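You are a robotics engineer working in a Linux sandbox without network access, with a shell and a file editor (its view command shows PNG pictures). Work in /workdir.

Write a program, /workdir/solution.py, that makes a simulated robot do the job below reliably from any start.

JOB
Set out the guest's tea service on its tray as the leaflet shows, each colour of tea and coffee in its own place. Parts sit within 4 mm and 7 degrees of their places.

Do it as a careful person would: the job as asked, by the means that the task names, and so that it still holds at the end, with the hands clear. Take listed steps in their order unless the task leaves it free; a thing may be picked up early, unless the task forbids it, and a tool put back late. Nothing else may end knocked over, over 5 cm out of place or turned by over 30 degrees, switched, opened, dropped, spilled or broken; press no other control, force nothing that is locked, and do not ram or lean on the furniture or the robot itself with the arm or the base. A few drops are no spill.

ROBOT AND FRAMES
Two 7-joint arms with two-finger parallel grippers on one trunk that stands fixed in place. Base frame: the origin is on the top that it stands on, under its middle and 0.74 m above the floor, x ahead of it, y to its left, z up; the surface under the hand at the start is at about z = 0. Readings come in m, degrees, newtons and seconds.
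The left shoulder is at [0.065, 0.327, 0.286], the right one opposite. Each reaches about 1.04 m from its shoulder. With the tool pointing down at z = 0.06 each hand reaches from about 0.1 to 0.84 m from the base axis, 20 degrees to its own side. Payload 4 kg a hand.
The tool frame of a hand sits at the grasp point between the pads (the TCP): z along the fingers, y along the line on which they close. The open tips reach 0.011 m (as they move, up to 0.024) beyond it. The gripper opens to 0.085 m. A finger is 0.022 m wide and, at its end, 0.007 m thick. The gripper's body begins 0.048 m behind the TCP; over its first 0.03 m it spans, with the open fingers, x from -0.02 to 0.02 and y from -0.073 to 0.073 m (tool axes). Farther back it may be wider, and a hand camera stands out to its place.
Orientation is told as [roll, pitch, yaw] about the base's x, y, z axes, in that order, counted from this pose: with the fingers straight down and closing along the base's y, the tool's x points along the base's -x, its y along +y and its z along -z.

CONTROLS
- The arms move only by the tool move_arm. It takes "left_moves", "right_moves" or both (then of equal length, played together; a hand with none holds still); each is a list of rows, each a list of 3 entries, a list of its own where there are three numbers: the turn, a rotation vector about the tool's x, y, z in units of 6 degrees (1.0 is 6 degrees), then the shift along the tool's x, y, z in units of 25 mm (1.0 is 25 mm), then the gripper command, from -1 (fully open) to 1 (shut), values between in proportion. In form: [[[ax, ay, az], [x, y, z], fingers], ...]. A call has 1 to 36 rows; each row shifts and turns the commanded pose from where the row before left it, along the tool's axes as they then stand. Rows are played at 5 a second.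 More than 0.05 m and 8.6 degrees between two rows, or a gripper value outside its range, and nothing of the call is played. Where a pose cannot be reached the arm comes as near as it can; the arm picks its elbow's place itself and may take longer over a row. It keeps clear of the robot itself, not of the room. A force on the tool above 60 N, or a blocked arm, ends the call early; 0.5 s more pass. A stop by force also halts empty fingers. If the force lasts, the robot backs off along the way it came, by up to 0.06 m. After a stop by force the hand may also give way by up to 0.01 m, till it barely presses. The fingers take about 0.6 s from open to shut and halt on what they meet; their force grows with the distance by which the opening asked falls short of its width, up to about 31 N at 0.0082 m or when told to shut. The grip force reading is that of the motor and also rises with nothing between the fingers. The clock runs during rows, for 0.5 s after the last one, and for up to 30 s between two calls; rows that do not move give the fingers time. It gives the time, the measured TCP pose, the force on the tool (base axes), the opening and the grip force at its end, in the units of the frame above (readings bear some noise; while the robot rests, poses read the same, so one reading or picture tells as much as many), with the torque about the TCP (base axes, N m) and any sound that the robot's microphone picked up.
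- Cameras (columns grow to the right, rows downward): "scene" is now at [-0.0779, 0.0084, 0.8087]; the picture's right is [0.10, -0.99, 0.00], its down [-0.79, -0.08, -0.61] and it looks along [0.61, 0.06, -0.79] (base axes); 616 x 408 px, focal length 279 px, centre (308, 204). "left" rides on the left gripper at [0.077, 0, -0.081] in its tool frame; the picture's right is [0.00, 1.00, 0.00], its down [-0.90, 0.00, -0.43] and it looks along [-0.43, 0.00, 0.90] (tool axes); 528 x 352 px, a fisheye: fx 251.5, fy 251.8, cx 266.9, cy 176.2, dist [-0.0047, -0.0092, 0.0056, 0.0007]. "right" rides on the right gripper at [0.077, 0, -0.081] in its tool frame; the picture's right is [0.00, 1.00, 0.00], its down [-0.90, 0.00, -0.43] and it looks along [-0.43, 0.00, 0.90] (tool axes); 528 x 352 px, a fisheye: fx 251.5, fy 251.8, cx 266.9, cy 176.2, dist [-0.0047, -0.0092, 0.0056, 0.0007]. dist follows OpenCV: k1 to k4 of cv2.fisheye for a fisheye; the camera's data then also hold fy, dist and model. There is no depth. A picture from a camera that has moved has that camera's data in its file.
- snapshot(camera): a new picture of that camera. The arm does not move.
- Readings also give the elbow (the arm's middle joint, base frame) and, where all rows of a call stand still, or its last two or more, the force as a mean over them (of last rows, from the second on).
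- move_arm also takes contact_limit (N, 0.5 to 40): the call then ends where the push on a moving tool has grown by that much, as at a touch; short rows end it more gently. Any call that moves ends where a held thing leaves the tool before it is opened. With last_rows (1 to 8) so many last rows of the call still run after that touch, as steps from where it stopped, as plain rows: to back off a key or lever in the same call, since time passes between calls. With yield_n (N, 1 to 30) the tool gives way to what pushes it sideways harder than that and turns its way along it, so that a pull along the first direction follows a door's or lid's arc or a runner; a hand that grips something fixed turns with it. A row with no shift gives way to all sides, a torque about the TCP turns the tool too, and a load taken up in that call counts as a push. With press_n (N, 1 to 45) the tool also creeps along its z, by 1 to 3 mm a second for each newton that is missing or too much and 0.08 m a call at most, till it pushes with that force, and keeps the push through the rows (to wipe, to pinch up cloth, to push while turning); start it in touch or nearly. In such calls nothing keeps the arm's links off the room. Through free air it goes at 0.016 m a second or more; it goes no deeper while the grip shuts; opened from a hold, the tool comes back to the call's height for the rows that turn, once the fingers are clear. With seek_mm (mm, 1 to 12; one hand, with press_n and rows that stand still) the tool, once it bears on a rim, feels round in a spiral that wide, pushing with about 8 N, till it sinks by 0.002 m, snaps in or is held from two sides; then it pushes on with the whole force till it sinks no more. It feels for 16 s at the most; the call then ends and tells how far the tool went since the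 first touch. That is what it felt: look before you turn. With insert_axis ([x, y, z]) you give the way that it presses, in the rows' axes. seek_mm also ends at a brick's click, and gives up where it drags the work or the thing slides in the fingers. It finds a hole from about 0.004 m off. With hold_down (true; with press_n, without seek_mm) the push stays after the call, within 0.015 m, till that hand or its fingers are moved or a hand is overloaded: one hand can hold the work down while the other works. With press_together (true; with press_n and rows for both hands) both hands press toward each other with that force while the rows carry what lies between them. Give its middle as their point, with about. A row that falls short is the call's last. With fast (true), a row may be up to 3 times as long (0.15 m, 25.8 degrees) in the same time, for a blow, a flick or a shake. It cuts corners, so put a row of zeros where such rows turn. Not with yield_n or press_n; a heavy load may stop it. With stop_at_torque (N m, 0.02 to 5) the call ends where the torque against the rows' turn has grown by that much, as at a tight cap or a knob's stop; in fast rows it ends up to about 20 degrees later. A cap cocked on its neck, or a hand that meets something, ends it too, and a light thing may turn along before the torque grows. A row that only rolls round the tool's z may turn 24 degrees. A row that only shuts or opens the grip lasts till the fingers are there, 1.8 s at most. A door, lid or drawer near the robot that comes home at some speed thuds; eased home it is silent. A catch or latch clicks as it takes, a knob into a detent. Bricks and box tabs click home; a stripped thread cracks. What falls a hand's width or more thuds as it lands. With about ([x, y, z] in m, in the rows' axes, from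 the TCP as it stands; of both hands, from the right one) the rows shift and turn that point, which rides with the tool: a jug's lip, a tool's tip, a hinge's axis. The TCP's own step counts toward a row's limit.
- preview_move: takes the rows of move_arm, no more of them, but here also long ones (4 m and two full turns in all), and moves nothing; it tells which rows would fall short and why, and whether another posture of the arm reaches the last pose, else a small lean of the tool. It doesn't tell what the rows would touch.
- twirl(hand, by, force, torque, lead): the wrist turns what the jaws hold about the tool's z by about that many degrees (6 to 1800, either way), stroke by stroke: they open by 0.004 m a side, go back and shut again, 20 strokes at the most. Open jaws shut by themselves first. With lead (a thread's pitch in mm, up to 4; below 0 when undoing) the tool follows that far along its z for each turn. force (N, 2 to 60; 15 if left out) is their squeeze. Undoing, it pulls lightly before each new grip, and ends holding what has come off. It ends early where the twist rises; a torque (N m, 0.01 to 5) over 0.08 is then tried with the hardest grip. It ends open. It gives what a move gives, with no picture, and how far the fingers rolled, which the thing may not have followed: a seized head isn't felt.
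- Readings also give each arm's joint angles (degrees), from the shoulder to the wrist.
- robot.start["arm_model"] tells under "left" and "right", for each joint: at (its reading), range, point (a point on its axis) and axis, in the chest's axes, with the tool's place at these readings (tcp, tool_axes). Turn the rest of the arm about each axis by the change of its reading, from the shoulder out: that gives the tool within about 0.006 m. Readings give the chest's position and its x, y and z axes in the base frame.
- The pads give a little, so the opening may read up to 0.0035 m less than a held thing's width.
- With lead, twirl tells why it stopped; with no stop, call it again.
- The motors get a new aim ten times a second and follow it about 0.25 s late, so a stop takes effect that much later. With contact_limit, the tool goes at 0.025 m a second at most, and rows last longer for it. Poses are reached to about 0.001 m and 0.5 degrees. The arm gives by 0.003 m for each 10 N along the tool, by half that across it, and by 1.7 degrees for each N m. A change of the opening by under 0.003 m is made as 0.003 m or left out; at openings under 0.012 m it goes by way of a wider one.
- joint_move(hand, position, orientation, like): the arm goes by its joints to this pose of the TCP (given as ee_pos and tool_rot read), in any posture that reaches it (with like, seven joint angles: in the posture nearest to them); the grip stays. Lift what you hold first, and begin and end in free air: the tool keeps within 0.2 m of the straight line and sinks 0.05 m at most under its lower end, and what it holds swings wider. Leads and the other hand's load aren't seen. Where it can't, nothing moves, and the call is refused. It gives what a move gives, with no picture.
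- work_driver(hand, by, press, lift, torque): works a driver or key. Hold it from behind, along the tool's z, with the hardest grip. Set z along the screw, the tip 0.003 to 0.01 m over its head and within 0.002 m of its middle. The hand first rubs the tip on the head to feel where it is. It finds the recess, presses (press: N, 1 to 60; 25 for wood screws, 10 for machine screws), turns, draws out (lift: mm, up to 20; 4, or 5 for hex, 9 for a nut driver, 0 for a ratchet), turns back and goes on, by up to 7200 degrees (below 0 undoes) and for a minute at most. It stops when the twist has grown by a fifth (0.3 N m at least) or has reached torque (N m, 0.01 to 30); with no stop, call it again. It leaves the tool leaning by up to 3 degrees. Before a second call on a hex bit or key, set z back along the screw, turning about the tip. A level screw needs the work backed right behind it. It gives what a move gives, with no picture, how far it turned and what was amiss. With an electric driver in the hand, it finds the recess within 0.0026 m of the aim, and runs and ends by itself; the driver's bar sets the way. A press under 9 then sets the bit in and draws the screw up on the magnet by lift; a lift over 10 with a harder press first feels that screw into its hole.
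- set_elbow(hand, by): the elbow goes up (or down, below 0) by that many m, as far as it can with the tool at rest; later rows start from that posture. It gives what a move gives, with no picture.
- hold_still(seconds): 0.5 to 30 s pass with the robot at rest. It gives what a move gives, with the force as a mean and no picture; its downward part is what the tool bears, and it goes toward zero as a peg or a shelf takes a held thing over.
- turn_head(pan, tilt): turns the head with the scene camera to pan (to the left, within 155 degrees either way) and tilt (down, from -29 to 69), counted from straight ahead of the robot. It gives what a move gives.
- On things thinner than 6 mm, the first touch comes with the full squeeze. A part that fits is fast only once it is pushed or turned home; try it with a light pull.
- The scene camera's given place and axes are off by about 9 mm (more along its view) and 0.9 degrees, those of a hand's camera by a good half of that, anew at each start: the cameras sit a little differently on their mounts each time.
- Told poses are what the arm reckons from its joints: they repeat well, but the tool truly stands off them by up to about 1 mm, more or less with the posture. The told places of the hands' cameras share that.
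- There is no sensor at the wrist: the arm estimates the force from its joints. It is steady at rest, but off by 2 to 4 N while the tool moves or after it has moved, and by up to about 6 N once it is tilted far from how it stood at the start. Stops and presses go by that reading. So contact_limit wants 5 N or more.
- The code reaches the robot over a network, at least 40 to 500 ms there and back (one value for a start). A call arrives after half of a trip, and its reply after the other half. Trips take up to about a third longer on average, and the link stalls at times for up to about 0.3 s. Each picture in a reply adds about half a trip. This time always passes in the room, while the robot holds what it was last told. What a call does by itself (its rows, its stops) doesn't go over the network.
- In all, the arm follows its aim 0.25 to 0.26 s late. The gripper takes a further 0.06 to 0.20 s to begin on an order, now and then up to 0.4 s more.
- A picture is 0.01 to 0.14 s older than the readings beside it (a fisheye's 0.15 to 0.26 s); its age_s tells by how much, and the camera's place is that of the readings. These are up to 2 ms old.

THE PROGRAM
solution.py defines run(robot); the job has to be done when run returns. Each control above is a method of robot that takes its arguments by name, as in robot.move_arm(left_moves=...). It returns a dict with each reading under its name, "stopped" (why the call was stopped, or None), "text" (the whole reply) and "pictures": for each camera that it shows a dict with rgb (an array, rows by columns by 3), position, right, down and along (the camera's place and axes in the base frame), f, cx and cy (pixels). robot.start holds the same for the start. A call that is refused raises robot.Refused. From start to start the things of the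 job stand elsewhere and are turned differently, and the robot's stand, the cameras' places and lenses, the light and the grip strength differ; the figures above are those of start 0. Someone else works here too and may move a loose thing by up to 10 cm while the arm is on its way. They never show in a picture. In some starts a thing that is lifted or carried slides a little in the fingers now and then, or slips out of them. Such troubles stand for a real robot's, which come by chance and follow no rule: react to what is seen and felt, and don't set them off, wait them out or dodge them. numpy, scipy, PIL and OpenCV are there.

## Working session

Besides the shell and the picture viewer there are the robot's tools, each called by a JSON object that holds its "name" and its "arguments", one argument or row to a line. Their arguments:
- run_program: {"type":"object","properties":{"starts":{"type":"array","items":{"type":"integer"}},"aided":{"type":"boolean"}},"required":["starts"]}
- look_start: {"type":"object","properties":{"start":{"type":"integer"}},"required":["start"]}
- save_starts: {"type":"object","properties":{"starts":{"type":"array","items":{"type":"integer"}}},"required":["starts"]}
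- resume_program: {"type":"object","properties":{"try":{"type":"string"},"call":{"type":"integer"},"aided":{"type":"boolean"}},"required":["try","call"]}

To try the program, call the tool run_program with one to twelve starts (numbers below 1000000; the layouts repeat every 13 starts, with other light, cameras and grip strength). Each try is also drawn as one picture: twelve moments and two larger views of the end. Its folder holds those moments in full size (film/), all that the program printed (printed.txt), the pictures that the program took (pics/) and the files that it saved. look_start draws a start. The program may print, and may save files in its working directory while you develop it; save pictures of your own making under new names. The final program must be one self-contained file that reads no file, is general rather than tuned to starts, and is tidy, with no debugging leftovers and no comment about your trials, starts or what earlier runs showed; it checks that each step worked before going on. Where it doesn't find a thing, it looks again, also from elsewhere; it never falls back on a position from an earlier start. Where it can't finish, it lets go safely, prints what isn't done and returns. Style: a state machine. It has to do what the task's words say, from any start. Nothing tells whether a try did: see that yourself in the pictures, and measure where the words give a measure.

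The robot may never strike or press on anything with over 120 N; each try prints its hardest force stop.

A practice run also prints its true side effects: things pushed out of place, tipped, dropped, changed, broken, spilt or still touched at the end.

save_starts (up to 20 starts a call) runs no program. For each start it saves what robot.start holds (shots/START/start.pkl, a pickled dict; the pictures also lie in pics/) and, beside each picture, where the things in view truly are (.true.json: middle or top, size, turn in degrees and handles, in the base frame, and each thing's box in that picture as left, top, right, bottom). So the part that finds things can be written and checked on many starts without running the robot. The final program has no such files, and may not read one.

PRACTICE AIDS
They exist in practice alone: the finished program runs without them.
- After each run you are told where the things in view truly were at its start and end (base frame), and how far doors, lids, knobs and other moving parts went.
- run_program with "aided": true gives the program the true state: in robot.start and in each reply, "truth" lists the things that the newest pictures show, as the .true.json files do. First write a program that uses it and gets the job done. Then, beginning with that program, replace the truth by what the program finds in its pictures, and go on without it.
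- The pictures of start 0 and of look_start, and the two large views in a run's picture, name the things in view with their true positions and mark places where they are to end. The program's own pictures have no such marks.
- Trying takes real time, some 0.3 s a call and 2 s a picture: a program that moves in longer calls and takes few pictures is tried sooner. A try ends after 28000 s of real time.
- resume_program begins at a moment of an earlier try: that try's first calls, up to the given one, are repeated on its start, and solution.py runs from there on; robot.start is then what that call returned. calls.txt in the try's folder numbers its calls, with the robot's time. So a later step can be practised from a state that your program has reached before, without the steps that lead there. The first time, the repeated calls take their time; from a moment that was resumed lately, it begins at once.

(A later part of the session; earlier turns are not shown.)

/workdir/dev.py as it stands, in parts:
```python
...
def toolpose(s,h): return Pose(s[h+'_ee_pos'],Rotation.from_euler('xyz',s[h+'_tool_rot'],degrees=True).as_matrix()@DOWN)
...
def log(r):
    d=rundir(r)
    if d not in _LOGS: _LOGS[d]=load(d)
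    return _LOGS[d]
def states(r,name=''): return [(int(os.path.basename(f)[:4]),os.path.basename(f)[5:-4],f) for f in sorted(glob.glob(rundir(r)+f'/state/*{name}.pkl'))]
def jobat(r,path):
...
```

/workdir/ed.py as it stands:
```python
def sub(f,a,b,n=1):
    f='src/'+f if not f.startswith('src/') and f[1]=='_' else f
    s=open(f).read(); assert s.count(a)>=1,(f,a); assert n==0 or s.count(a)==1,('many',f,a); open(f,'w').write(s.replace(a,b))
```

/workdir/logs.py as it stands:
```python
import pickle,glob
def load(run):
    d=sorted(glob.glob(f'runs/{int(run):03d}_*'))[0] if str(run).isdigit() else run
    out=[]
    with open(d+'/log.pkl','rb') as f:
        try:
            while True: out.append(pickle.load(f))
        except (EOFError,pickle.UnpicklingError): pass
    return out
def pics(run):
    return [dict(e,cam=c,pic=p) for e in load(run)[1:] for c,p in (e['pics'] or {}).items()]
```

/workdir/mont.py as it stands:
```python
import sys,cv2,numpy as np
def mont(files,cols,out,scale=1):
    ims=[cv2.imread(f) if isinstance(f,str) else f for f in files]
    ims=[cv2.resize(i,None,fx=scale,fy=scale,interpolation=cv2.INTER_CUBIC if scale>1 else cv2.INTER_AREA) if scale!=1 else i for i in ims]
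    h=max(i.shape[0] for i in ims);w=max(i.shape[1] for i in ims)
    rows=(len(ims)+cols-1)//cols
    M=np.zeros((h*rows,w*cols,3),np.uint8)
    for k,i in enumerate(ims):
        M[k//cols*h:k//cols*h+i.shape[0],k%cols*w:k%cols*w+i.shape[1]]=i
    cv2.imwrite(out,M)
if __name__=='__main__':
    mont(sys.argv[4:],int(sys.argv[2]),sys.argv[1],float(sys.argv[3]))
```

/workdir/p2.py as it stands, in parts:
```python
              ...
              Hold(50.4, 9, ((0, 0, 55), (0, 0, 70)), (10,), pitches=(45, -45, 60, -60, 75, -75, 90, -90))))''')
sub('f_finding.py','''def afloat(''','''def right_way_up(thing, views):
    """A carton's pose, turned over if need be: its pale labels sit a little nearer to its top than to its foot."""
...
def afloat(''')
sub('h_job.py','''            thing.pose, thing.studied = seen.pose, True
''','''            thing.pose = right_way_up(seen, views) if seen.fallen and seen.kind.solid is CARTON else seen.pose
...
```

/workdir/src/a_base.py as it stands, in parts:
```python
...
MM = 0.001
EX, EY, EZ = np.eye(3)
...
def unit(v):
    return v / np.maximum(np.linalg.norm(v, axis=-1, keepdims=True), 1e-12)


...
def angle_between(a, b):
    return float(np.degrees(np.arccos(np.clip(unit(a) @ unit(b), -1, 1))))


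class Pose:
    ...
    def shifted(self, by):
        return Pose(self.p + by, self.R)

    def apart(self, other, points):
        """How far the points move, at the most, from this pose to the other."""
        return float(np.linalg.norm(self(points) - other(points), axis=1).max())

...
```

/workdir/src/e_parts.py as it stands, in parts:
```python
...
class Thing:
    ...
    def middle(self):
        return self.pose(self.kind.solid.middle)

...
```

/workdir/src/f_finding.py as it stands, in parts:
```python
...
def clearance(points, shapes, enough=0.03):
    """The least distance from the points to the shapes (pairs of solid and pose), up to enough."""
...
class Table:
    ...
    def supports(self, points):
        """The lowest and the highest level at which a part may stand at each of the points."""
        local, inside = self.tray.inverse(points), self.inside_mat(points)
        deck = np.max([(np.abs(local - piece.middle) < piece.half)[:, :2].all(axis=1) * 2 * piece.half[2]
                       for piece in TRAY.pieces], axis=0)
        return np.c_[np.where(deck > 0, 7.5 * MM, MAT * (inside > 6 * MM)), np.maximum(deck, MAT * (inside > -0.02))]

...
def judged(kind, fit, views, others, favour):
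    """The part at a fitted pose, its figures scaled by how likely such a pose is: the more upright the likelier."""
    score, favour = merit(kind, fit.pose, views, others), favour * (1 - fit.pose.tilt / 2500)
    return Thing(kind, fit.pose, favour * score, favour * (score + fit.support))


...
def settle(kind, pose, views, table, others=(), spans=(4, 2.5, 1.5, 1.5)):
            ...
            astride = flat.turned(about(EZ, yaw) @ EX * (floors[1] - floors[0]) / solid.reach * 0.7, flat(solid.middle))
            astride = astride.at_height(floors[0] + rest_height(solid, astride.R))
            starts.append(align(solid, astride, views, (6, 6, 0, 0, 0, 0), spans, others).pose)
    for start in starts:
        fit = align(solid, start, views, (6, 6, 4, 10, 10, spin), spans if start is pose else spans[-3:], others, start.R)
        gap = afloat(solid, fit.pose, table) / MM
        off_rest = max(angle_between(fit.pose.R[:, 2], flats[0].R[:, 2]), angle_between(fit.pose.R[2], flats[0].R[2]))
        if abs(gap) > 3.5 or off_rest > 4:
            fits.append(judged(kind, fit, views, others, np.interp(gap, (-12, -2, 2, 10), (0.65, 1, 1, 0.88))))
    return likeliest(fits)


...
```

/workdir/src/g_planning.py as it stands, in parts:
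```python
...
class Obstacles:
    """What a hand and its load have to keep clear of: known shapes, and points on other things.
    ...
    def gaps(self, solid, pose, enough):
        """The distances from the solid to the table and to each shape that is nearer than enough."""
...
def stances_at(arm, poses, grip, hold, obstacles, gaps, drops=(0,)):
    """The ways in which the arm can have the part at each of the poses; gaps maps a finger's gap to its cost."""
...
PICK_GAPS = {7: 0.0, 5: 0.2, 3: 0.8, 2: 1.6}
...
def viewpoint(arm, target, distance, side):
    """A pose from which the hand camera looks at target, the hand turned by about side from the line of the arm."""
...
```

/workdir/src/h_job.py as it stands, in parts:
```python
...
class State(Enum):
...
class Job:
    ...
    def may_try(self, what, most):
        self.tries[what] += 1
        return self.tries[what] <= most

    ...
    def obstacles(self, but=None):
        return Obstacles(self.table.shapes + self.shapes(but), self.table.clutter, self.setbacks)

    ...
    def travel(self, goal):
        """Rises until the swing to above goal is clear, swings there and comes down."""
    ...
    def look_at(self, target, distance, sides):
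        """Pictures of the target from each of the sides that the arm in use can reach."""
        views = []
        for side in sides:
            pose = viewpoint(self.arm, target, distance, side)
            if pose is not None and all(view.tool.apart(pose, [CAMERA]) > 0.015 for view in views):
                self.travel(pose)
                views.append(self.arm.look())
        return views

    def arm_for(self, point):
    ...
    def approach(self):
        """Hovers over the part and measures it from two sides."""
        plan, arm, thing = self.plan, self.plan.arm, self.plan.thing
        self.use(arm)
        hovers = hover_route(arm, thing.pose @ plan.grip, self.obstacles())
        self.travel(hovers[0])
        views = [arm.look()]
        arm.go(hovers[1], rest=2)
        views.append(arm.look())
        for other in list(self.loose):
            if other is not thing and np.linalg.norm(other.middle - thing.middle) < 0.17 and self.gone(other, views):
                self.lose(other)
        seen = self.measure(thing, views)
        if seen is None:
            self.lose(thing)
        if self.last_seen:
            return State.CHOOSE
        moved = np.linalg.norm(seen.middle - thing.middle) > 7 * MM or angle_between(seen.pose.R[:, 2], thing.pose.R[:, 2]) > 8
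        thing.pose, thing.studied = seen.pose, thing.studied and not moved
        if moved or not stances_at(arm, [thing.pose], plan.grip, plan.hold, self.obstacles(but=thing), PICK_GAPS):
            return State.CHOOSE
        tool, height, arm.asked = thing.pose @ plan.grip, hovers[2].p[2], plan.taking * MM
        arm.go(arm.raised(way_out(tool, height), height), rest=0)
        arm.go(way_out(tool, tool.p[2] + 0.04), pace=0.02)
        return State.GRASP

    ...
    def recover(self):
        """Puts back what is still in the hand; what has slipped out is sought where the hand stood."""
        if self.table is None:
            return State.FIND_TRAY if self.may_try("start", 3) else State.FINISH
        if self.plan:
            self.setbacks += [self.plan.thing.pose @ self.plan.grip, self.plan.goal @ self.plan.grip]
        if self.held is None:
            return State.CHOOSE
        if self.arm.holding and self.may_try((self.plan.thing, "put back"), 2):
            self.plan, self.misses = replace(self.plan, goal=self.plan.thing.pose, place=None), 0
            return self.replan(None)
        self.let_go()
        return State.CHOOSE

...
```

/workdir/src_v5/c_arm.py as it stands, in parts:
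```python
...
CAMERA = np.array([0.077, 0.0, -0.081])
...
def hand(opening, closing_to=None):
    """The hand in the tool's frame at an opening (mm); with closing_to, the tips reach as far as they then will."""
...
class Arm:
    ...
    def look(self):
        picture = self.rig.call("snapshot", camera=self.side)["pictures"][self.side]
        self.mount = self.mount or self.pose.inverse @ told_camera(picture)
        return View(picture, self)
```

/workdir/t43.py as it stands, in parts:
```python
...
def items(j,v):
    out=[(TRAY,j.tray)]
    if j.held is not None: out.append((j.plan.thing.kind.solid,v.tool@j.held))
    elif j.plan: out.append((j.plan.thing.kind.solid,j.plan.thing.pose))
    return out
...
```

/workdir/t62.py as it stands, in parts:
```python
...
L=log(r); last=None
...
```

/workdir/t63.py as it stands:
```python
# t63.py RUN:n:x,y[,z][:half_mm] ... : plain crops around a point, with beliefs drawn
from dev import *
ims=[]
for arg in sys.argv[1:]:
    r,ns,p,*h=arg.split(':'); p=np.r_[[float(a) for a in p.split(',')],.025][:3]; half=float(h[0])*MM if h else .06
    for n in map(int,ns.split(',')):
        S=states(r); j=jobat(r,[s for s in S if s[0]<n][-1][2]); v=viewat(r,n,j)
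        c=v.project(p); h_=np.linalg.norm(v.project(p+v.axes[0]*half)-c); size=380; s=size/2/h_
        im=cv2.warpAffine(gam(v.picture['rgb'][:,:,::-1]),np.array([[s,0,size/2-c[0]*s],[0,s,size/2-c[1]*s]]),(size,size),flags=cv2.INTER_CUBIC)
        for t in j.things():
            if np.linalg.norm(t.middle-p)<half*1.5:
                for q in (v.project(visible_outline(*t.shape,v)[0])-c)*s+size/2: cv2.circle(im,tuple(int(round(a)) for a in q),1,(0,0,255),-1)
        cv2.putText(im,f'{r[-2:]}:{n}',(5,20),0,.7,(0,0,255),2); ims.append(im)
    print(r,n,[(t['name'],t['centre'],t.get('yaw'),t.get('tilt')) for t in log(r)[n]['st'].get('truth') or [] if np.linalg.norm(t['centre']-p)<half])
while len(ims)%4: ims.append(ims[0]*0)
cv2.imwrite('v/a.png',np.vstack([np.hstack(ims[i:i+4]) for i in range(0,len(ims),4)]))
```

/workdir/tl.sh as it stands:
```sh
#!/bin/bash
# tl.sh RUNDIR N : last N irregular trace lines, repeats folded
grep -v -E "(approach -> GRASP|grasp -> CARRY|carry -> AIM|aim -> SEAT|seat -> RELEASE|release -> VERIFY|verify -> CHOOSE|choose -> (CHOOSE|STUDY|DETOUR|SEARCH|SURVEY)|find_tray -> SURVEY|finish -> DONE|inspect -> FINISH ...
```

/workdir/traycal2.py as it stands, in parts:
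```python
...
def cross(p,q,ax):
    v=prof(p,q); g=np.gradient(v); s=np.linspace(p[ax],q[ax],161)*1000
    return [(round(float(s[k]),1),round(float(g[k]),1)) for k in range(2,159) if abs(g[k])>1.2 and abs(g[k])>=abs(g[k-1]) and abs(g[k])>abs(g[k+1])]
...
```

```bash
cd /workdir && python3 t62.py 028_start58 290 320 teal;  python3 t62.py 028_start61 275 295 gold; python3 t63.py 028_start58:295,298,300,303:0.723,0.876,0.02:45 028_start61:279,282,284,287:0.721,0.788,0.02:45; python3 - <<'E'
from dev import *
for r,n in (('028_start58',292),('028_start61',276)):
    j=jobat(r,[s for s in states(r,'study') if s[0]==n][0][2]); t=j.subject
    for d in (.22,):
      for side in (60,120,180,240,300):
        p=viewpoint(j.arm,t.middle,d,side); print(r,side,p and (p.p.round(3),p.R[:,2].round(2),round(p.yaw)))
E
```

```text
292 choose [0.724 0.875 0.02 ] z[0.33 0.05 0.94] yaw-0 
295 approach [0.72  0.875 0.023] z[ 0. -0.  1.] yaw0 | left c10.0 tool z[ 0.68  0.19 -0.71] goal [0.683 0.815 0.023] z[-0.  0.  1.] 
295 choose [0.72  0.875 0.023] z[ 0. -0.  1.] yaw0 
300 choose [0.723 0.875 0.019] z[0.3  0.05 0.95] yaw0 
303 approach [0.72  0.875 0.023] z[ 0. -0.  1.] yaw1 | left c10.0 tool z[ 0.68  0.19 -0.71] goal [0.683 0.815 0.023] z[-0.  0.  1.] 
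303 choose [0.72  0.875 0.023] z[ 0. -0.  1.] yaw1 
308 choose [0.722 0.875 0.02 ] z[0.3  0.05 0.95] yaw-1 
311 approach [0.72  0.874 0.023] z[ 0. -0.  1.] yaw-1 | left c10.0 tool z[ 0.68  0.18 -0.71] goal [0.683 0.815 0.023] z[-0.  0.  1.] 
311 choose [0.72  0.874 0.023] z[ 0. -0.  1.] yaw-1 
316 choose [0.723 0.875 0.019] z[0.3  0.04 0.95] yaw-1 
319 approach [0.72  0.875 0.023] z[ 0. -0.  1.] yaw-0 | left c10.0 tool z[ 0.68  0.18 -0.71] goal [0.683 0.815 0.023] z[-0.  0.  1.] 
319 choose [0.72  0.875 0.023] z[ 0. -0.  1.] yaw-0 
276 choose [0.721 0.788 0.021] z[ 0.35 -0.    0.94] yaw2 
279 approach [0.717 0.788 0.023] z[0. 0. 1.] yaw2 | left c2.4 tool z[ 0.16  0.3  -0.94] goal [0.63  0.604 0.021] z[-0.  0.  1.] PLACE
279 choose [0.717 0.788 0.023] z[0. 0. 1.] yaw2 
284 choose [0.72  0.788 0.022] z[0.28 0.02 0.96] yaw2 
287 approach [0.717 0.788 0.023] z[0. 0. 1.] yaw2 | left c2.4 tool z[ 0.16  0.3  -0.94] goal [0.63  0.604 0.021] z[-0.  0.  1.] PLACE
287 choose [0.717 0.788 0.023] z[0. 0. 1.] yaw2 
292 choose [0.72  0.788 0.022] z[0.29 0.02 0.96] yaw2 
295 approach [0.717 0.788 0.023] z[0. 0. 1.] yaw2 | left c2.4 tool z[ 0.16  0.3  -0.94] goal [0.63  0.604 0.021] z[-0.  0.  1.] PLACE
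295 choose [0.717 0.788 0.023] z[0. 0. 1.] yaw2 
028_start58 303 [('coffee capsule', [0.724, 0.876, 0.019], 45.0, 19)]
028_start61 287 [('coffee capsule', [0.721, 0.788, 0.02], -140.0, 22)]
028_start58 60 (array([0.692, 0.861, 0.2  ]), array([ 0.39,  0.18, -0.9 ]), 24)
028_start58 120 (array([0.692, 0.861, 0.2  ]), array([ 0.39,  0.18, -0.9 ]), 24)
028_start58 180 (array([0.697, 0.853, 0.2  ]), array([ 0.33,  0.27, -0.9 ]), 39)
028_start58 240 (array([0.703, 0.847, 0.2  ]), array([ 0.25,  0.35, -0.9 ]), 54)
028_start58 300 (array([0.703, 0.847, 0.2  ]), array([ 0.25,  0.35, -0.9 ]), 54)
028_start61 60 (array([0.687, 0.794, 0.2  ]), array([ 0.42, -0.08, -0.9 ]), -10)
028_start61 120 (array([0.687, 0.794, 0.2  ]), array([ 0.42, -0.08, -0.9 ]), -10)
028_start61 180 (array([0.692, 0.768, 0.2  ]), array([ 0.35,  0.25, -0.9 ]), 35)
028_start61 240 (array([0.715, 0.754, 0.2  ]), array([ 0.08,  0.42, -0.9 ]), 80)
028_start61 300 (array([0.715, 0.754, 0.2  ]), array([ 0.08,  0.42, -0.9 ]), 80)
```

View /workdir/v/a.png

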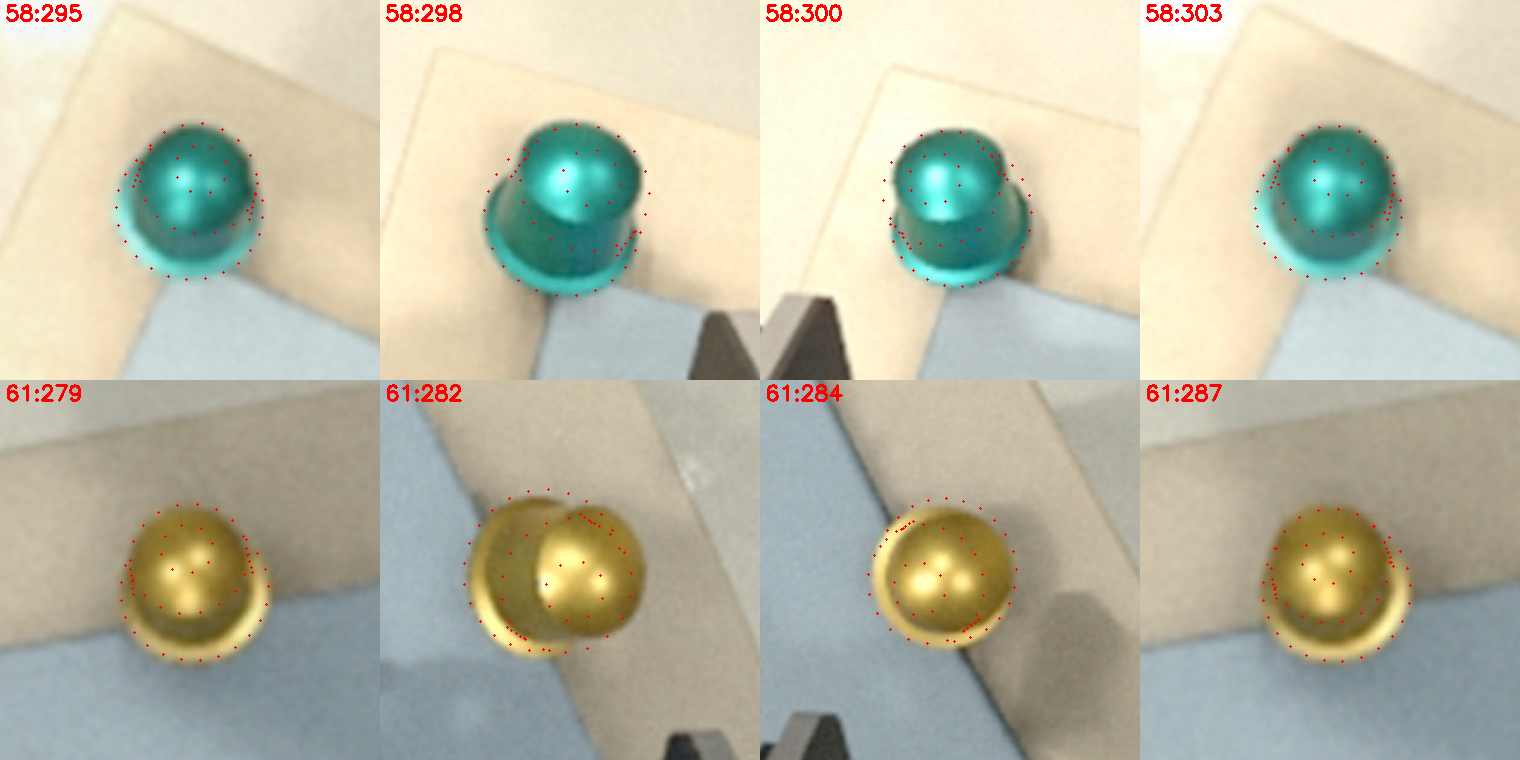

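```bash
cd /workdir && python3 - <<'E'
from ed import sub
sub('h_job.py','''        """Pictures of the target from each of the sides that the arm in use can reach."""
        views = []
        for side in sides:
            pose = viewpoint(self.arm, target, distance, side)
            if pose is not None and all(view.tool.apart(pose, [CAMERA]) > 0.015 for view in views):
                self.travel(pose)
                views.append(self.arm.look())
        return views
''','''        """Pictures of the target from each of the sides; where the reach allows no new side, from a step aside."""
        views, across = [], unit(np.cross(EZ, target - self.arm.chain.shoulder))
        for side in sides:
            for step in (0, -0.06, 0.06):
                pose = viewpoint(self.arm, target + across * step, distance, side)
                if pose is not None and all(view.tool.apart(pose, [CAMERA]) > 0.025 for view in views):
                    self.travel(pose)
                    views.append(self.arm.look())
                    break
        return views
''')
sub('h_job.py','''        moved = np.linalg.norm(seen.middle - thing.middle) > 7 * MM or angle_between(seen.pose.R[:, 2], thing.pose.R[:, 2]) > 8
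        thing.pose, thing.studied = seen.pose, thing.studied and not moved
        if moved or not stances_at(arm, [thing.pose], plan.grip, plan.hold, self.obstacles(but=thing), PICK_GAPS):
''','''        shift, tip = np.linalg.norm(seen.middle - thing.middle), angle_between(seen.pose.R[:, 2], thing.pose.R[:, 2])
        thing.pose, thing.studied = seen.pose, thing.studied and shift < 12 * MM
        if (shift > 7 * MM or tip > 8 and self.may_try((thing, "tipped"), 3)
                or not stances_at(arm, [thing.pose], plan.grip, plan.hold, self.obstacles(but=thing), PICK_GAPS)):
''')
E
awk '{split($1,a,"-"); if (a[1]>=478 && a[1]<=520) print}' runs/028_start56/trace.txt | cut -c1-150 | head -20; python3 - <<'E'
from dev import *
r='028_start56'; L=log(r)
for e in L[498:516]:
    s=e.get('st') or {}
    print(e['n'],e['call'],{k:np.round(v,2).tolist() for k,v in e['kw'].items() if k in('position','orientation','like')},s.get('left_ee_pos'),s.get('left_joint angles'),(e.get('err') or '')[:50] if 'err' in e else '')
E
```

```text
480-483 t1177 cpu0 carry -> TROUBLE let go at [0.426 0.165 0.051] 
483-485 t1180 cpu0 recover -> CHOOSE 
485-485 t1180 cpu0 choose -> SEARCH 
485-492 t1204 cpu11 search -> CHOOSE []
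492-492 t1204 cpu0 choose -> STUDY 
492-502 t1240 cpu7 study -> CHOOSE 
502-502 t1240 cpu0 choose -> APPROACH water bottle left cost 0.0 at [0.51  0.087 0.075] tilt 0 lean 0,0 
502-509 t1263 cpu0 approach -> GRASP 
509-512 t1268 cpu0 grasp -> CARRY 
512-514 t1274 cpu0 carry -> AIM 
514-515 t1274 cpu1 aim -> SEAT 
515-517 t1283 cpu0 seat -> RELEASE 
517-521 t1289 cpu0 release -> VERIFY 
498 snapshot {} [0.5005, 0.0922, 0.1998] [28.2, 23.2, 0.3, 100.0, -0.8, 43.5, 1.2] 
499 joint_move {'position': [0.5, 0.08, 0.2], 'orientation': [0.0, 13.5, -148.39], 'like': [36.89, 28.57, 0.0, 90.81, 15.11, 56.49, -76.41]} [0.5013, 0.0813, 0.1999] [37.7, 28.6, 1.2, 90.9, 14.6, 56.2, -75.9] 
500 snapshot {} [0.5013, 0.0813, 0.1999] [37.7, 28.6, 1.2, 90.9, 14.6, 56.2, -75.9] 
501 joint_move {'position': [0.51, 0.08, 0.2], 'orientation': [0.0, 13.5, -88.39], 'like': [35.63, 38.78, 0.0, 72.22, 10.97, 77.48, -130.43]} [0.5105, 0.0764, 0.2001] [36.3, 38.7, 1.3, 72.4, 10.2, 77.1, -129.7] 
502 snapshot {} [0.5105, 0.0764, 0.2001] [36.3, 38.7, 1.3, 72.4, 10.2, 77.1, -129.7] 
503 joint_move {'position': [0.54, 0.11, 0.2], 'orientation': [0.0, 0.0, 129.67], 'like': [24.16, 34.48, 0.0, 78.54, -0.01, 66.98, 26.18]} [0.5407, 0.1126, 0.1998] [23.7, 34.5, -1.0, 78.5, 0.7, 67.0, 25.5] 
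504 move_arm {} [0.5414, 0.1128, 0.1922] [23.6, 35.1, -1.0, 79.2, 0.8, 65.8, 25.4] 
505 snapshot {} [0.5414, 0.1128, 0.1922] [23.6, 35.1, -1.0, 79.2, 0.8, 65.8, 25.4] 
506 move_arm {} [0.4792, 0.0624, 0.1922] [31.3, 31.3, -1.9, 86.0, 1.2, 62.8, 16.8] 
507 snapshot {} [0.4792, 0.0624, 0.1922] [31.3, 31.3, -1.9, 86.0, 1.2, 62.8, 16.8] 
508 move_arm {} [0.5096, 0.0876, 0.192] [27.2, 32.9, -1.7, 83.1, 1.1, 64.0, 21.1] 
509 move_arm {} [0.5096, 0.0874, 0.1869] [27.3, 33.2, -1.6, 83.6, 1.2, 63.2, 21.0] 
510 move_arm {} [0.5097, 0.0873, 0.1476] [27.3, 35.9, -1.7, 86.8, 1.4, 57.3, 20.9] 
511 snapshot {} [0.5097, 0.0873, 0.1476] [27.3, 35.9, -1.7, 86.8, 1.4, 57.3, 20.9] 
512 move_arm {} [0.5097, 0.0873, 0.1477] [27.2, 35.9, -1.7, 86.8, 1.3, 57.3, 20.9] 
513 move_arm {} [0.5101, 0.0874, 0.1592] [27.2, 35.1, -1.8, 85.8, 1.4, 59.1, 20.9] 
514 move_arm {} [0.4556, 0.1875, 0.1758] [19.0, 23.4, -0.8, 103.0, 0.3, 53.5, 25.2] 
515 snapshot {} [0.4556, 0.1875, 0.1758] [19.0, 23.4, -0.8, 103.0, 0.3, 53.5, 25.2] 
```

```bash
cd /workdir && awk '{split($1,a,"-"); if (a[1]>=520 && a[1]<=545) print}' runs/028_start56/trace.txt | cut -c1-150 | head -14; python3 - <<'E'
from dev import *
r='028_start56'; L=log(r)
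for e in L[521:545]:
    s=e.get('st') or {}
    if e['call']!='snapshot': print(e['n'],e['call'],{k:np.round(v,2).tolist() for k,v in e['kw'].items() if k in('position','orientation','like')},s.get('left_ee_pos'),s.get('left_joint angles'),list(e.keys()) if not s else '')
E
grep -n "refused" runs/028_start56/calls.txt | head -5 | cut -c1-300
```

```text
521-522 t1289 cpu1 verify -> CHOOSE 
522-522 t1289 cpu0 choose -> CHOOSE 
522-522 t1289 cpu0 choose -> STUDY 
522-532 t1315 cpu7 study -> CHOOSE 
532-532 t1315 cpu0 choose -> DETOUR 
532-532 t1315 cpu1 detour -> APPROACH 
532-538 t1340 cpu0 approach -> CHOOSE 
538-538 t1340 cpu0 choose -> DETOUR 
538-538 t1340 cpu0 detour -> APPROACH 
538-546 t1360 cpu0 approach -> CHOOSE 
521 move_arm {} [0.455, 0.1868, 0.2004] [18.8, 21.5, -1.2, 100.8, 0.5, 57.7, 25.0] 
523 joint_move {'position': [0.31, 0.13, 0.33], 'orientation': [0.0, 13.5, 20.26], 'like': [28.1, 7.46, 0.0, 95.81, -10.08, 85.87, 133.18]} [0.3098, 0.1339, 0.3301] [25.2, 7.5, -3.3, 95.8, -9.7, 85.6, 132.6] 
525 joint_move {'position': [0.3, 0.14, 0.33], 'orientation': [0.0, 13.5, 80.26], 'like': [24.69, -3.47, 0.0, 107.24, -13.62, 73.14, 78.65]} [0.3012, 0.1404, 0.3297] [23.5, -3.5, -1.4, 107.3, -13.5, 73.0, 78.5] 
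527 joint_move {'position': [0.29, 0.14, 0.33], 'orientation': [0.0, 13.5, 140.26], 'like': [39.41, -10.58, 0.0, 113.15, -0.09, 63.93, 0.36]} [0.292, 0.1368, 0.3303] [35.8, -10.4, -3.2, 112.9, -0.5, 64.1, 0.9] 
529 joint_move {'position': [0.29, 0.13, 0.33], 'orientation': [-0.0, 13.5, -159.74], 'like': [54.26, -3.47, 0.0, 107.21, 13.58, 73.05, -78.11]} [0.2905, 0.1266, 0.3303] [45.9, -3.2, -7.7, 106.8, 13.0, 73.0, -77.1] 
531 joint_move {'position': [0.3, 0.12, 0.33], 'orientation': [0.0, 13.5, -99.74], 'like': [50.97, 7.45, 0.0, 95.78, 10.14, 85.82, -132.77]} [0.298, 0.1205, 0.3302] [51.1, 7.3, 0.2, 95.9, 10.1, 85.7, -132.9] 
533 joint_move {'position': [0.36, 0.55, 0.38], 'orientation': [0.0, 0.0, -145.0], 'like': [-36.46, 7.93, 0.0, 84.45, -0.0, 87.62, 1.46]} [0.3604, 0.5502, 0.3799] [-32.7, 7.9, 4.3, 84.5, -0.4, 87.7, 2.1] 
534 joint_move {'position': [0.26, 0.09, 0.3], 'orientation': [0.0, -45.0, 8.08], 'like': [91.84, 16.61, 0.0, 106.09, 51.78, 63.47, 69.24]} [0.3605, 0.55, 0.3799] [-32.6, 7.9, 4.3, 84.5, -0.4, 87.7, 2.1] 
535 move_arm {} [0.3606, 0.55, 0.3799] [-32.6, 7.9, 4.3, 84.5, -0.4, 87.7, 2.1] 
537 move_arm {} [0.3605, 0.55, 0.3799] [-32.6, 7.9, 4.3, 84.5, -0.4, 87.7, 2.1] 
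539 move_arm {} [0.3606, 0.55, 0.3799] [-32.6, 7.9, 4.3, 84.5, -0.4, 87.7, 2.1] 
540 move_arm {} [0.3605, 0.55, 0.3799] [-32.6, 7.9, 4.3, 84.5, -0.4, 87.7, 2.1] 
541 move_arm {} [0.3606, 0.55, 0.3799] [-32.6, 7.9, 4.3, 84.5, -0.4, 87.7, 2.1] 
542 joint_move {'position': [0.18, 0.16, 0.4], 'orientation': [31.1, 60.12, -143.29], 'like': [108.27, 30.6, 0.0, 80.99, 60.51, 94.61, -99.96]} [0.3606, 0.55, 0.3799] [-32.6, 7.9, 4.3, 84.5, -0.4, 87.7, 2.1] 
543 move_arm {} [0.3606, 0.55, 0.3799] [-32.6, 7.9, 4.3, 84.5, -0.4, 87.7, 2.1] 
```

```bash
cd /workdir && python3 t62.py 028_start56 530 562 bottle | grep approach | cut -c1-200; python3 - <<'E'
from dev import *
r='028_start56'; L=log(r)
for e in L[533:562]:
    s=e.get('st') or {}
    if e['call']!='snapshot': print(e['n'],e['call'],{k:np.round(v,2).tolist() for k,v in e['kw'].items() if k in('position','orientation','like')},s.get('right_ee_pos'),s.get('right_joint angles'))
E
sed -n 545,560p runs/028_start56/calls.txt | cut -c1-220
```

```text
532 approach [0.3   0.131 0.025] z[-0.99 -0.14  0.  ] yaw-82 | right c9.9 tool z[ 0.7   0.1  -0.71] goal [0.299 0.062 0.066] z[-0. -0.  1.] 
538 approach [0.297 0.131 0.029] z[-0.99 -0.13  0.1 ] yaw-83 | right c8.9 tool z[ 0.9   0.03 -0.43] goal [0.296 0.062 0.066] z[-0. -0.  1.] 
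546 approach [0.299 0.131 0.025] z[-0.99 -0.13  0.  ] yaw-82 | right c8.9 tool z[ 0.7   0.09 -0.71] goal [0.299 0.062 0.066] z[ 0. -0.  1.] 
555 approach [0.296 0.131 0.029] z[-0.99 -0.13  0.09] yaw-83 | right c9.0 tool z[ 0.91  0.03 -0.42] goal [0.296 0.062 0.066] z[-0. -0.  1.] 
560 approach [0.296 0.131 0.029] z[-0.99 -0.13  0.09] yaw-83 | right c10.5 tool z[ 0.91  0.03 -0.42] goal [0.299 0.002 0.066] z[-0. -0.  1.] 
561 approach [0.296 0.131 0.029] z[-0.99 -0.13  0.09] yaw-83 | right c12.0 tool z[ 0.91  0.03 -0.42] goal [ 0.296 -0.061  0.066] z[-0. -0.  1.] 
533 joint_move {'position': [0.36, 0.55, 0.38], 'orientation': [0.0, 0.0, -145.0], 'like': [-36.46, 7.93, 0.0, 84.45, -0.0, 87.62, 1.46]} [0.3597, -0.5499, 0.3802] [-35.7, 7.8, 0.9, 84.6, -0.1, 87.5, 1.7]
534 joint_move {'position': [0.26, 0.09, 0.3], 'orientation': [0.0, -45.0, 8.08], 'like': [91.84, 16.61, 0.0, 106.09, 51.78, 63.47, 69.24]} [0.2628, 0.085, 0.2999] [90.9, 16.6, -1.3, 106.2, 52.1, 63.6, 68.9]
535 move_arm {} [0.2628, 0.0852, 0.2877] [90.9, 17.6, -1.2, 107.4, 53.0, 62.2, 66.9]
537 move_arm {} [0.252, 0.1642, 0.2871] [91.3, 26.9, -2.4, 92.6, 51.3, 66.8, 70.6]
539 move_arm {} [0.2516, 0.164, 0.2998] [91.0, 26.1, -2.8, 91.4, 50.7, 68.1, 72.3]
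540 move_arm {} [0.2523, 0.1643, 0.3499] [91.7, 23.3, -1.7, 85.8, 48.0, 73.2, 79.3]
541 move_arm {} [0.252, 0.1639, 0.4001] [91.1, 21.5, -2.6, 79.1, 46.7, 79.3, 85.5]
542 joint_move {'position': [0.18, 0.16, 0.4], 'orientation': [31.1, 60.12, -143.29], 'like': [108.27, 30.6, 0.0, 80.99, 60.51, 94.61, -99.96]} [0.1803, 0.1598, 0.4001] [108.7, 30.5, 0.6, 81.2, 60.4, 94.2, -99.8]
543 move_arm {} [0.1805, 0.1594, 0.0856] [98.4, 61.4, -16.1, 93.0, 73.2, 85.4, -141.0]
545 move_arm {} [0.1924, 0.083, 0.0854] [93.5, 59.8, -24.2, 108.2, 76.0, 88.3, -154.6]
547 move_arm {} [0.1925, 0.0831, 0.2001] [88.4, 45.9, -32.3, 108.6, 72.0, 95.6, -142.4]
548 move_arm {} [0.1923, 0.0832, 0.2497] [87.5, 39.8, -33.4, 106.9, 70.0, 97.6, -135.6]
549 move_arm {} [0.1919, 0.083, 0.2998] [86.7, 34.3, -34.3, 104.1, 68.4, 99.9, -128.1]
550 move_arm {} [0.1926, 0.083, 0.35] [84.9, 29.7, -36.5, 100.4, 68.0, 103.0, -120.6]
551 joint_move {'position': [0.26, 0.09, 0.35], 'orientation': [0.0, -45.0, 7.69], 'like': [92.14, 13.5, 0.0, 100.05, 48.56, 69.79, 76.47]} [0.2612, 0.0859, 0.3495] [92.1, 13.6, -0.1, 100.1, 48.7, 69.7, 75.9]
552 move_arm {} [0.2612, 0.0852, 0.2877] [92.0, 17.8, -0.3, 107.2, 52.7, 62.6, 66.3]
554 move_arm {} [0.2504, 0.1647, 0.2869] [93.2, 27.1, 0.1, 92.3, 50.1, 66.5, 71.2]
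556 move_arm {} [0.2508, 0.1643, 0.2998] [92.9, 26.2, -0.2, 91.1, 49.6, 67.8, 72.8]
557 move_arm {} [0.2507, 0.1652, 0.3504] [92.2, 23.6, -1.3, 85.3, 47.7, 73.6, 79.2]
558 move_arm {} [0.2502, 0.1644, 0.3996] [91.7, 21.8, -2.1, 78.7, 46.5, 79.6, 85.3]
559 joint_move {'position': [0.22, 0.16, 0.39], 'orientation': [54.26, -5.67, -83.53], 'like': [101.06, 26.53, 0.0, 79.92, 53.64, 87.31, -11.36]} [0.2168, 0.1608, 0.3927] [102.7, 26.6, 2.5, 79.9, 52.8, 86.6, -10.9]
560 joint_move {'position': [0.2, 0.16, 0.4], 'orientation': [55.0, 29.43, -107.41], 'like': [104.95, 28.89, 0.0, 80.43, 57.46, 91.37, -57.86]} [0.1976, 0.16, 0.3947] [105.6, 28.8, 1.0, 80.7, 57.2, 90.8, -57.9]
561 joint_move {'position': [0.19, 0.16, 0.37], 'orientation': [48.2, 46.67, -121.49], 'like': [106.78, 31.48, 0.0, 83.32, 59.11, 91.17, -83.72]} [0.1886, 0.1604, 0.3709] [106.8, 31.5, 0.0, 83.4, 59.1, 91.1, -83.6]
545 1359.6 s move_arm
546 1359.8 s snapshot
547 1362.2 s move_arm
548 1363.5 s move_arm
549 1364.8 s move_arm
550 1366.1 s move_arm
551 1376.8 s joint_move
552 1378.5 s move_arm
553 1378.7 s snapshot
554 1380.7 s move_arm
555 1380.9 s snapshot
556 1382.7 s move_arm
557 1384.0 s move_arm
558 1385.3 s move_arm
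559 1391.2 s joint_move
560 1394.7 s joint_move
```

```bash
cd /workdir && python3 - <<'E'
from ed import sub
sub('f_finding.py','''            fits.append(judged(kind, fit, views, others, np.interp(gap, (-12, -2, 2, 10), (0.65, 1, 1, 0.88))))
''','''            skin = fit.pose(solid.skin)
            propped = np.ptp(table.supports(skin)) > 0 or clearance(skin, others) < 5 * MM
            favour = np.interp(gap, (-12, -2, 2, 10), (0.65, 1, 1, 0.88)) * (1 if propped else 0.88)
            fits.append(judged(kind, fit, views, others, favour))
''')
sub('h_job.py','''        if self.held is None:
            return State.CHOOSE
        if self.arm.holding and''','''        if self.held is None:
            if self.tries["recover"] % 2:
                self.travel(self.arm.home)
            return State.CHOOSE
        if self.arm.holding and''')
E
./tl.sh 028_start53 200 | head -1 | tr ';' '\n' | awk '{split($1,a,"-"); if (a[1]>=500) print}' | cut -c1-130 | tr '\n' ';'; python3 t62.py 028_start53 585 799 cup | grep -E "approach" | cut -c1-200; python3 - <<'E'
from dev import *
r='028_start53'; S=states(r)
for s in (S[3],S[-2]):
    j=jobat(r,s[2]); print([(t.kind.name,t.middle.round(3),round(t.pose.yaw)) for t in j.bystanders])
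E
```

```text
515-515 choose -> APPROACH saucer left cost 1.2 at [0.448 0.015 0.019] tilt 0 lean 0,0;528-531 carry -> TROUBLE let go at [0.529 0.149 0.04 ];533-541 search -> CHOOSE [];541-551 S;551-551 choose -> APPROACH saucer left cost 1.2 at [0.504 0.107 0.019] tilt 0 lean 0,0;573-573 choose -> APPROACH saucer left cost 1.2 at [0.574 0.016 0.019] tilt 0 lean 0,0;586-589 carry -> TROUBLE let go at [0.596 0.368 0.049];591-599 search -> CHOOSE [];599-609 S;609-609 choose -> APPROACH saucer left cost 1.2 at [0.596 0.35 0.025] tilt 0 lean 0,0;621-622 carry -> TROUBLE the left hand fell short: stopped in row 4 (left hand): the held thing left the tool; the commanded pose is now the measured one;624-632 search -> CHOOSE [];632-642 S;642-642 choose -> APPROACH saucer left cost 1.2 at [0.597 0.345 0.025] tilt 0 lean 0,0;656-657 aim -> FOLLOW_TRAY;657-659 follow_tray -> CARRY;669-669 choose -> APPROACH cup left cost 0.1 at [0.723 0.21 0.028] tilt 0 lean 0,0;690-704 S;704-704 D;724-736 S;736-736 D;748-749 aim -> CARRY;759-770 S;770-770 choose -> APPROACH cup left cost 0.2 at [0.663 0.008 0.037] tilt 0 lean 0,0;791-791 choose -> INSPECT;609 approach [0.723 0.21  0.028] z[-0.  0.  1.] yaw77 | left c1.2 tool z[ 0. -0. -1.] goal [0.588 0.366 0.035] z[-0.  0.  1.] PLACE
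642 approach [0.723 0.21  0.028] z[-0.  0.  1.] yaw77 | left c1.2 tool z[ 0. -0. -1.] goal [0.59  0.373 0.035] z[-0.  0.  1.] PLACE
669 approach [0.723 0.21  0.028] z[-0.  0.  1.] yaw77 | left c0.1 tool z[ 0. -0. -1.] goal [0.596 0.265 0.044] z[-0.  0.  1.] PLACE
704 approach [ 0.679 -0.08   0.027] z[-0.5  -0.87  0.07] yaw-30 | right c15.1 tool z[ 0.34 -0.27 -0.9 ] goal [0.662 0.005 0.031] z[-1.    0.    0.07] 
736 approach [0.663 0.007 0.031] z[-1.   -0.04  0.07] yaw-91 | left c6.3 tool z[ 0.66 -0.04 -0.75] goal [0.542 0.008 0.037] z[ 0. -0.  1.] 
770 approach [0.663 0.008 0.037] z[0. 0. 1.] yaw91 | left c0.2 tool z[-0. -0. -1.] goal [0.596 0.375 0.044] z[-0.  0.  1.] PLACE
[('case', array([ 0.513, -0.181,  0.03 ]), 0), ('beaker', array([ 0.693, -0.23 ,  0.038]), 0), ('booklet', array([ 0.692, -0.138,  0.04 ]), 94)]
[('case', array([ 0.514, -0.183,  0.03 ]), 0), ('beaker', array([ 0.693, -0.23 ,  0.038]), 0), ('booklet', array([ 0.692, -0.14 ,  0.04 ]), 96)]
```

View /workdir/runs/028_start53/film.png

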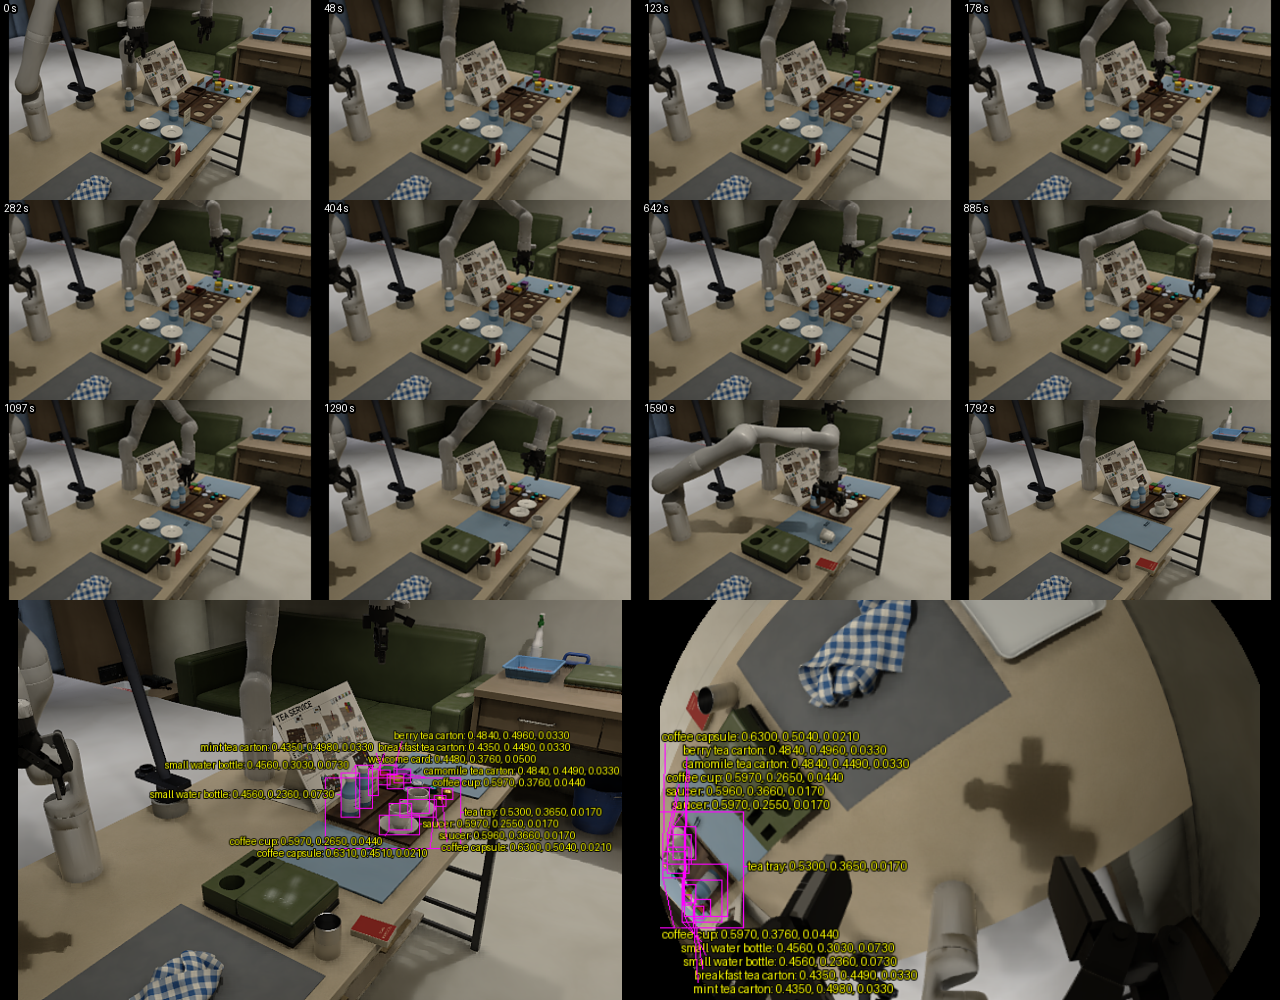

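```bash
cd /workdir && for r in $(ls -d runs/*_start53 runs/*_start40 runs/*_start1 | sed 's#runs/##'); do [ -f runs/$r/trace.txt ] && [ -d runs/$r/state ] && [ ${r:0:3} \> 021 ] && echo $r && python3 t62.py $r 0 9999 cup 2>/dev/null | grep approach | grep " z\[-0.[3-6]" | cut -c1-200; done; python3 - <<'E'
from dev import *
r='028_start53'; L=log(r)
for e in L[704:724]:
    s=e.get('st') or {}
    print(e['n'],e['call'],s.get('right_ee_pos'),s.get('right_tool_rot'),s.get('right_opening'),s.get('right_contact_force'))
E
```

```text
023_start40
530 approach [ 0.679 -0.078  0.026] z[-0.51 -0.86  0.08] yaw-31 | right c12.2 tool z[ 0.32 -0.28 -0.9 ] goal [0.599 0.007 0.031] z[-0.86 -0.5   0.07] 
024_start53
025_start53
026_start53
027_start53
253 approach [0.723 0.21  0.028] z[-0.  0.  1.] yaw77 | right c34.7 tool z[-0.69  0.16 -0.71] goal [0.59  0.128 0.037] z[-0. -0.  1.] 
260 approach [0.723 0.21  0.028] z[-0.  0.  1.] yaw77 | right c34.4 tool z[-0.69  0.16 -0.71] goal [0.59  0.128 0.037] z[-0. -0.  1.] 
028_start53
704 approach [ 0.679 -0.08   0.027] z[-0.5  -0.87  0.07] yaw-30 | right c15.1 tool z[ 0.34 -0.27 -0.9 ] goal [0.662 0.005 0.031] z[-1.    0.    0.07] 
704 snapshot [0.6843, -0.0871, 0.1996] [0.1, 13.4, -52.9] 0.0852 [0.9, -2.2, 2.1]
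705 joint_move [0.6462, -0.1024, 0.1999] [-4.4, -25.3, -27.8] 0.0852 [-0.2, -0.2, 1.1]
706 move_arm [0.6462, -0.1031, 0.0994] [-4.4, -25.2, -27.9] 0.0852 [-0.4, -0.9, 0.8]
707 snapshot [0.6462, -0.1031, 0.0994] [-4.4, -25.2, -27.9] 0.0852 [-0.4, -0.9, 0.8]
708 move_arm [0.686, -0.0337, 0.0994] [-4.4, -25.2, -27.9] 0.0852 [0.4, -0.8, 1.4]
709 snapshot [0.686, -0.0337, 0.0994] [-4.4, -25.2, -27.9] 0.0852 [0.4, -0.8, 1.4]
710 move_arm [0.6824, -0.0772, 0.0998] [-4.5, -25.3, -26.5] 0.07 [-0.1, 1.0, 0.2]
711 move_arm [0.6827, -0.0774, 0.0845] [-4.6, -25.3, -26.5] 0.0704 [-1.6, -0.9, 1.6]
712 move_arm [0.6819, -0.0809, 0.0447] [-4.6, -25.3, -26.5] 0.07 [-0.1, 0.3, 2.1]
713 snapshot [0.6819, -0.0809, 0.0447] [-4.6, -25.3, -26.5] 0.07 [-0.1, 0.3, 2.1]
714 move_arm [0.6817, -0.0808, 0.045] [-4.6, -25.2, -26.5] 0.0564 [-0.7, 0.1, 2.3]
715 move_arm [0.6739, -0.0722, 0.057] [-4.6, -25.3, -26.5] 0.0564 [0.0, -1.2, -0.4]
716 move_arm [0.6632, -0.0085, 0.0664] [-3.8, 9.9, -90.5] 0.0559 [-0.2, -1.2, 2.5]
717 snapshot [0.6632, -0.0085, 0.0664] [-3.8, 9.9, -90.5] 0.0559 [-0.2, -1.2, 2.5]
718 move_arm [0.6641, -0.0088, 0.0662] [-3.9, 9.9, -90.5] 0.0559 [-0.1, -1.5, 2.2]
719 move_arm [0.6648, -0.0075, 0.0456] [-3.8, 10.1, -90.4] 0.0559 [1.9, -1.3, 2.8]
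720 move_arm [0.6648, -0.0075, 0.0455] [-3.8, 10.1, -90.4] 0.066 [1.8, -1.3, 2.5]
721 move_arm [0.6661, -0.0072, 0.0654] [-3.8, 10.1, -90.4] 0.066 [0.5, -0.7, 0.3]
722 move_arm [0.668, -0.0078, 0.101] [-3.7, 10.1, -90.4] 0.066 [1.0, -1.0, 0.0]
723 move_arm [0.6682, -0.008, 0.101] [-3.7, 10.1, -90.4] 0.0848 [1.0, -1.0, -0.1]
```

```bash
cd /workdir && python3 t63.py 028_start53:702,704,707,709,713,717,724,726:0.69,-0.125,0.04:90; python3 - <<'E'
from dev import *
r='028_start53'; L=log(r); j=jobat(r,[s for s in states(r,'grasp') if s[0]==711][0][2])
b=[t for t in j.bystanders if t.kind.name=='booklet'][0]; O=Obstacles([(b.kind.solid,b.pose.shifted(EZ*0))])
for n in range(705,724):
    s=L[n]['st']; T=toolpose(s,'right'); h=hand(round(s['right_opening']/MM))
    print(n,(O.gaps(h,T,.05)[1:]/MM).round(1),end='; ')
t=j.plan.thing; print('\ncup-booklet',O.gaps(t.kind.solid,t.pose,.05)/MM, j.plan.hold, b.pose.p)
E
```

```text
705 []; 706 [34.3]; 707 [34.3]; 708 [29.7]; 709 [29.7]; 710 [11.4]; 711 [1.5]; 712 [2.7]; 713 [2.7]; 714 [-1.3]; 715 [9.]; 716 [50.]; 717 [50.]; 718 [50.]; 719 [46.3]; 720 [46.2]; 721 [50.]; 722 [50.]; 723 [50.]; 
cup-booklet [-0.     -0.3407] Hold(width=56, squeeze=9, spots=((0, 0, 28),), depths=(8,), yaws=(0, 180), pitches=(-180, -165, -150, -135, -120, -105, -90, -75, -60, -45, -30, -15, 0, 15, 30, 45, 60, 75, 90, 105, 120, 135, 150, 165), sides=(17, -17), endwise=True, feel=False) [ 0.6924 -0.1401 -0.    ]Traceback (most recent call last):
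  File "/workdir/t63.py", line 7, in <module>
    S=states(r); j=jobat(r,[s for s in S if s[0]<n][-1][2]); v=viewat(r,n,j)
                                                               ~~~~~~^^^^^^^
  File "/workdir/dev.py", line 66, in viewat
    e=log(r)[n]; h=e['kw']['camera']; a=[a for a in j.arms if a.side==h][0]
                   ~~~~~~~^^^^^^^^^^
KeyError: 'camera'
```

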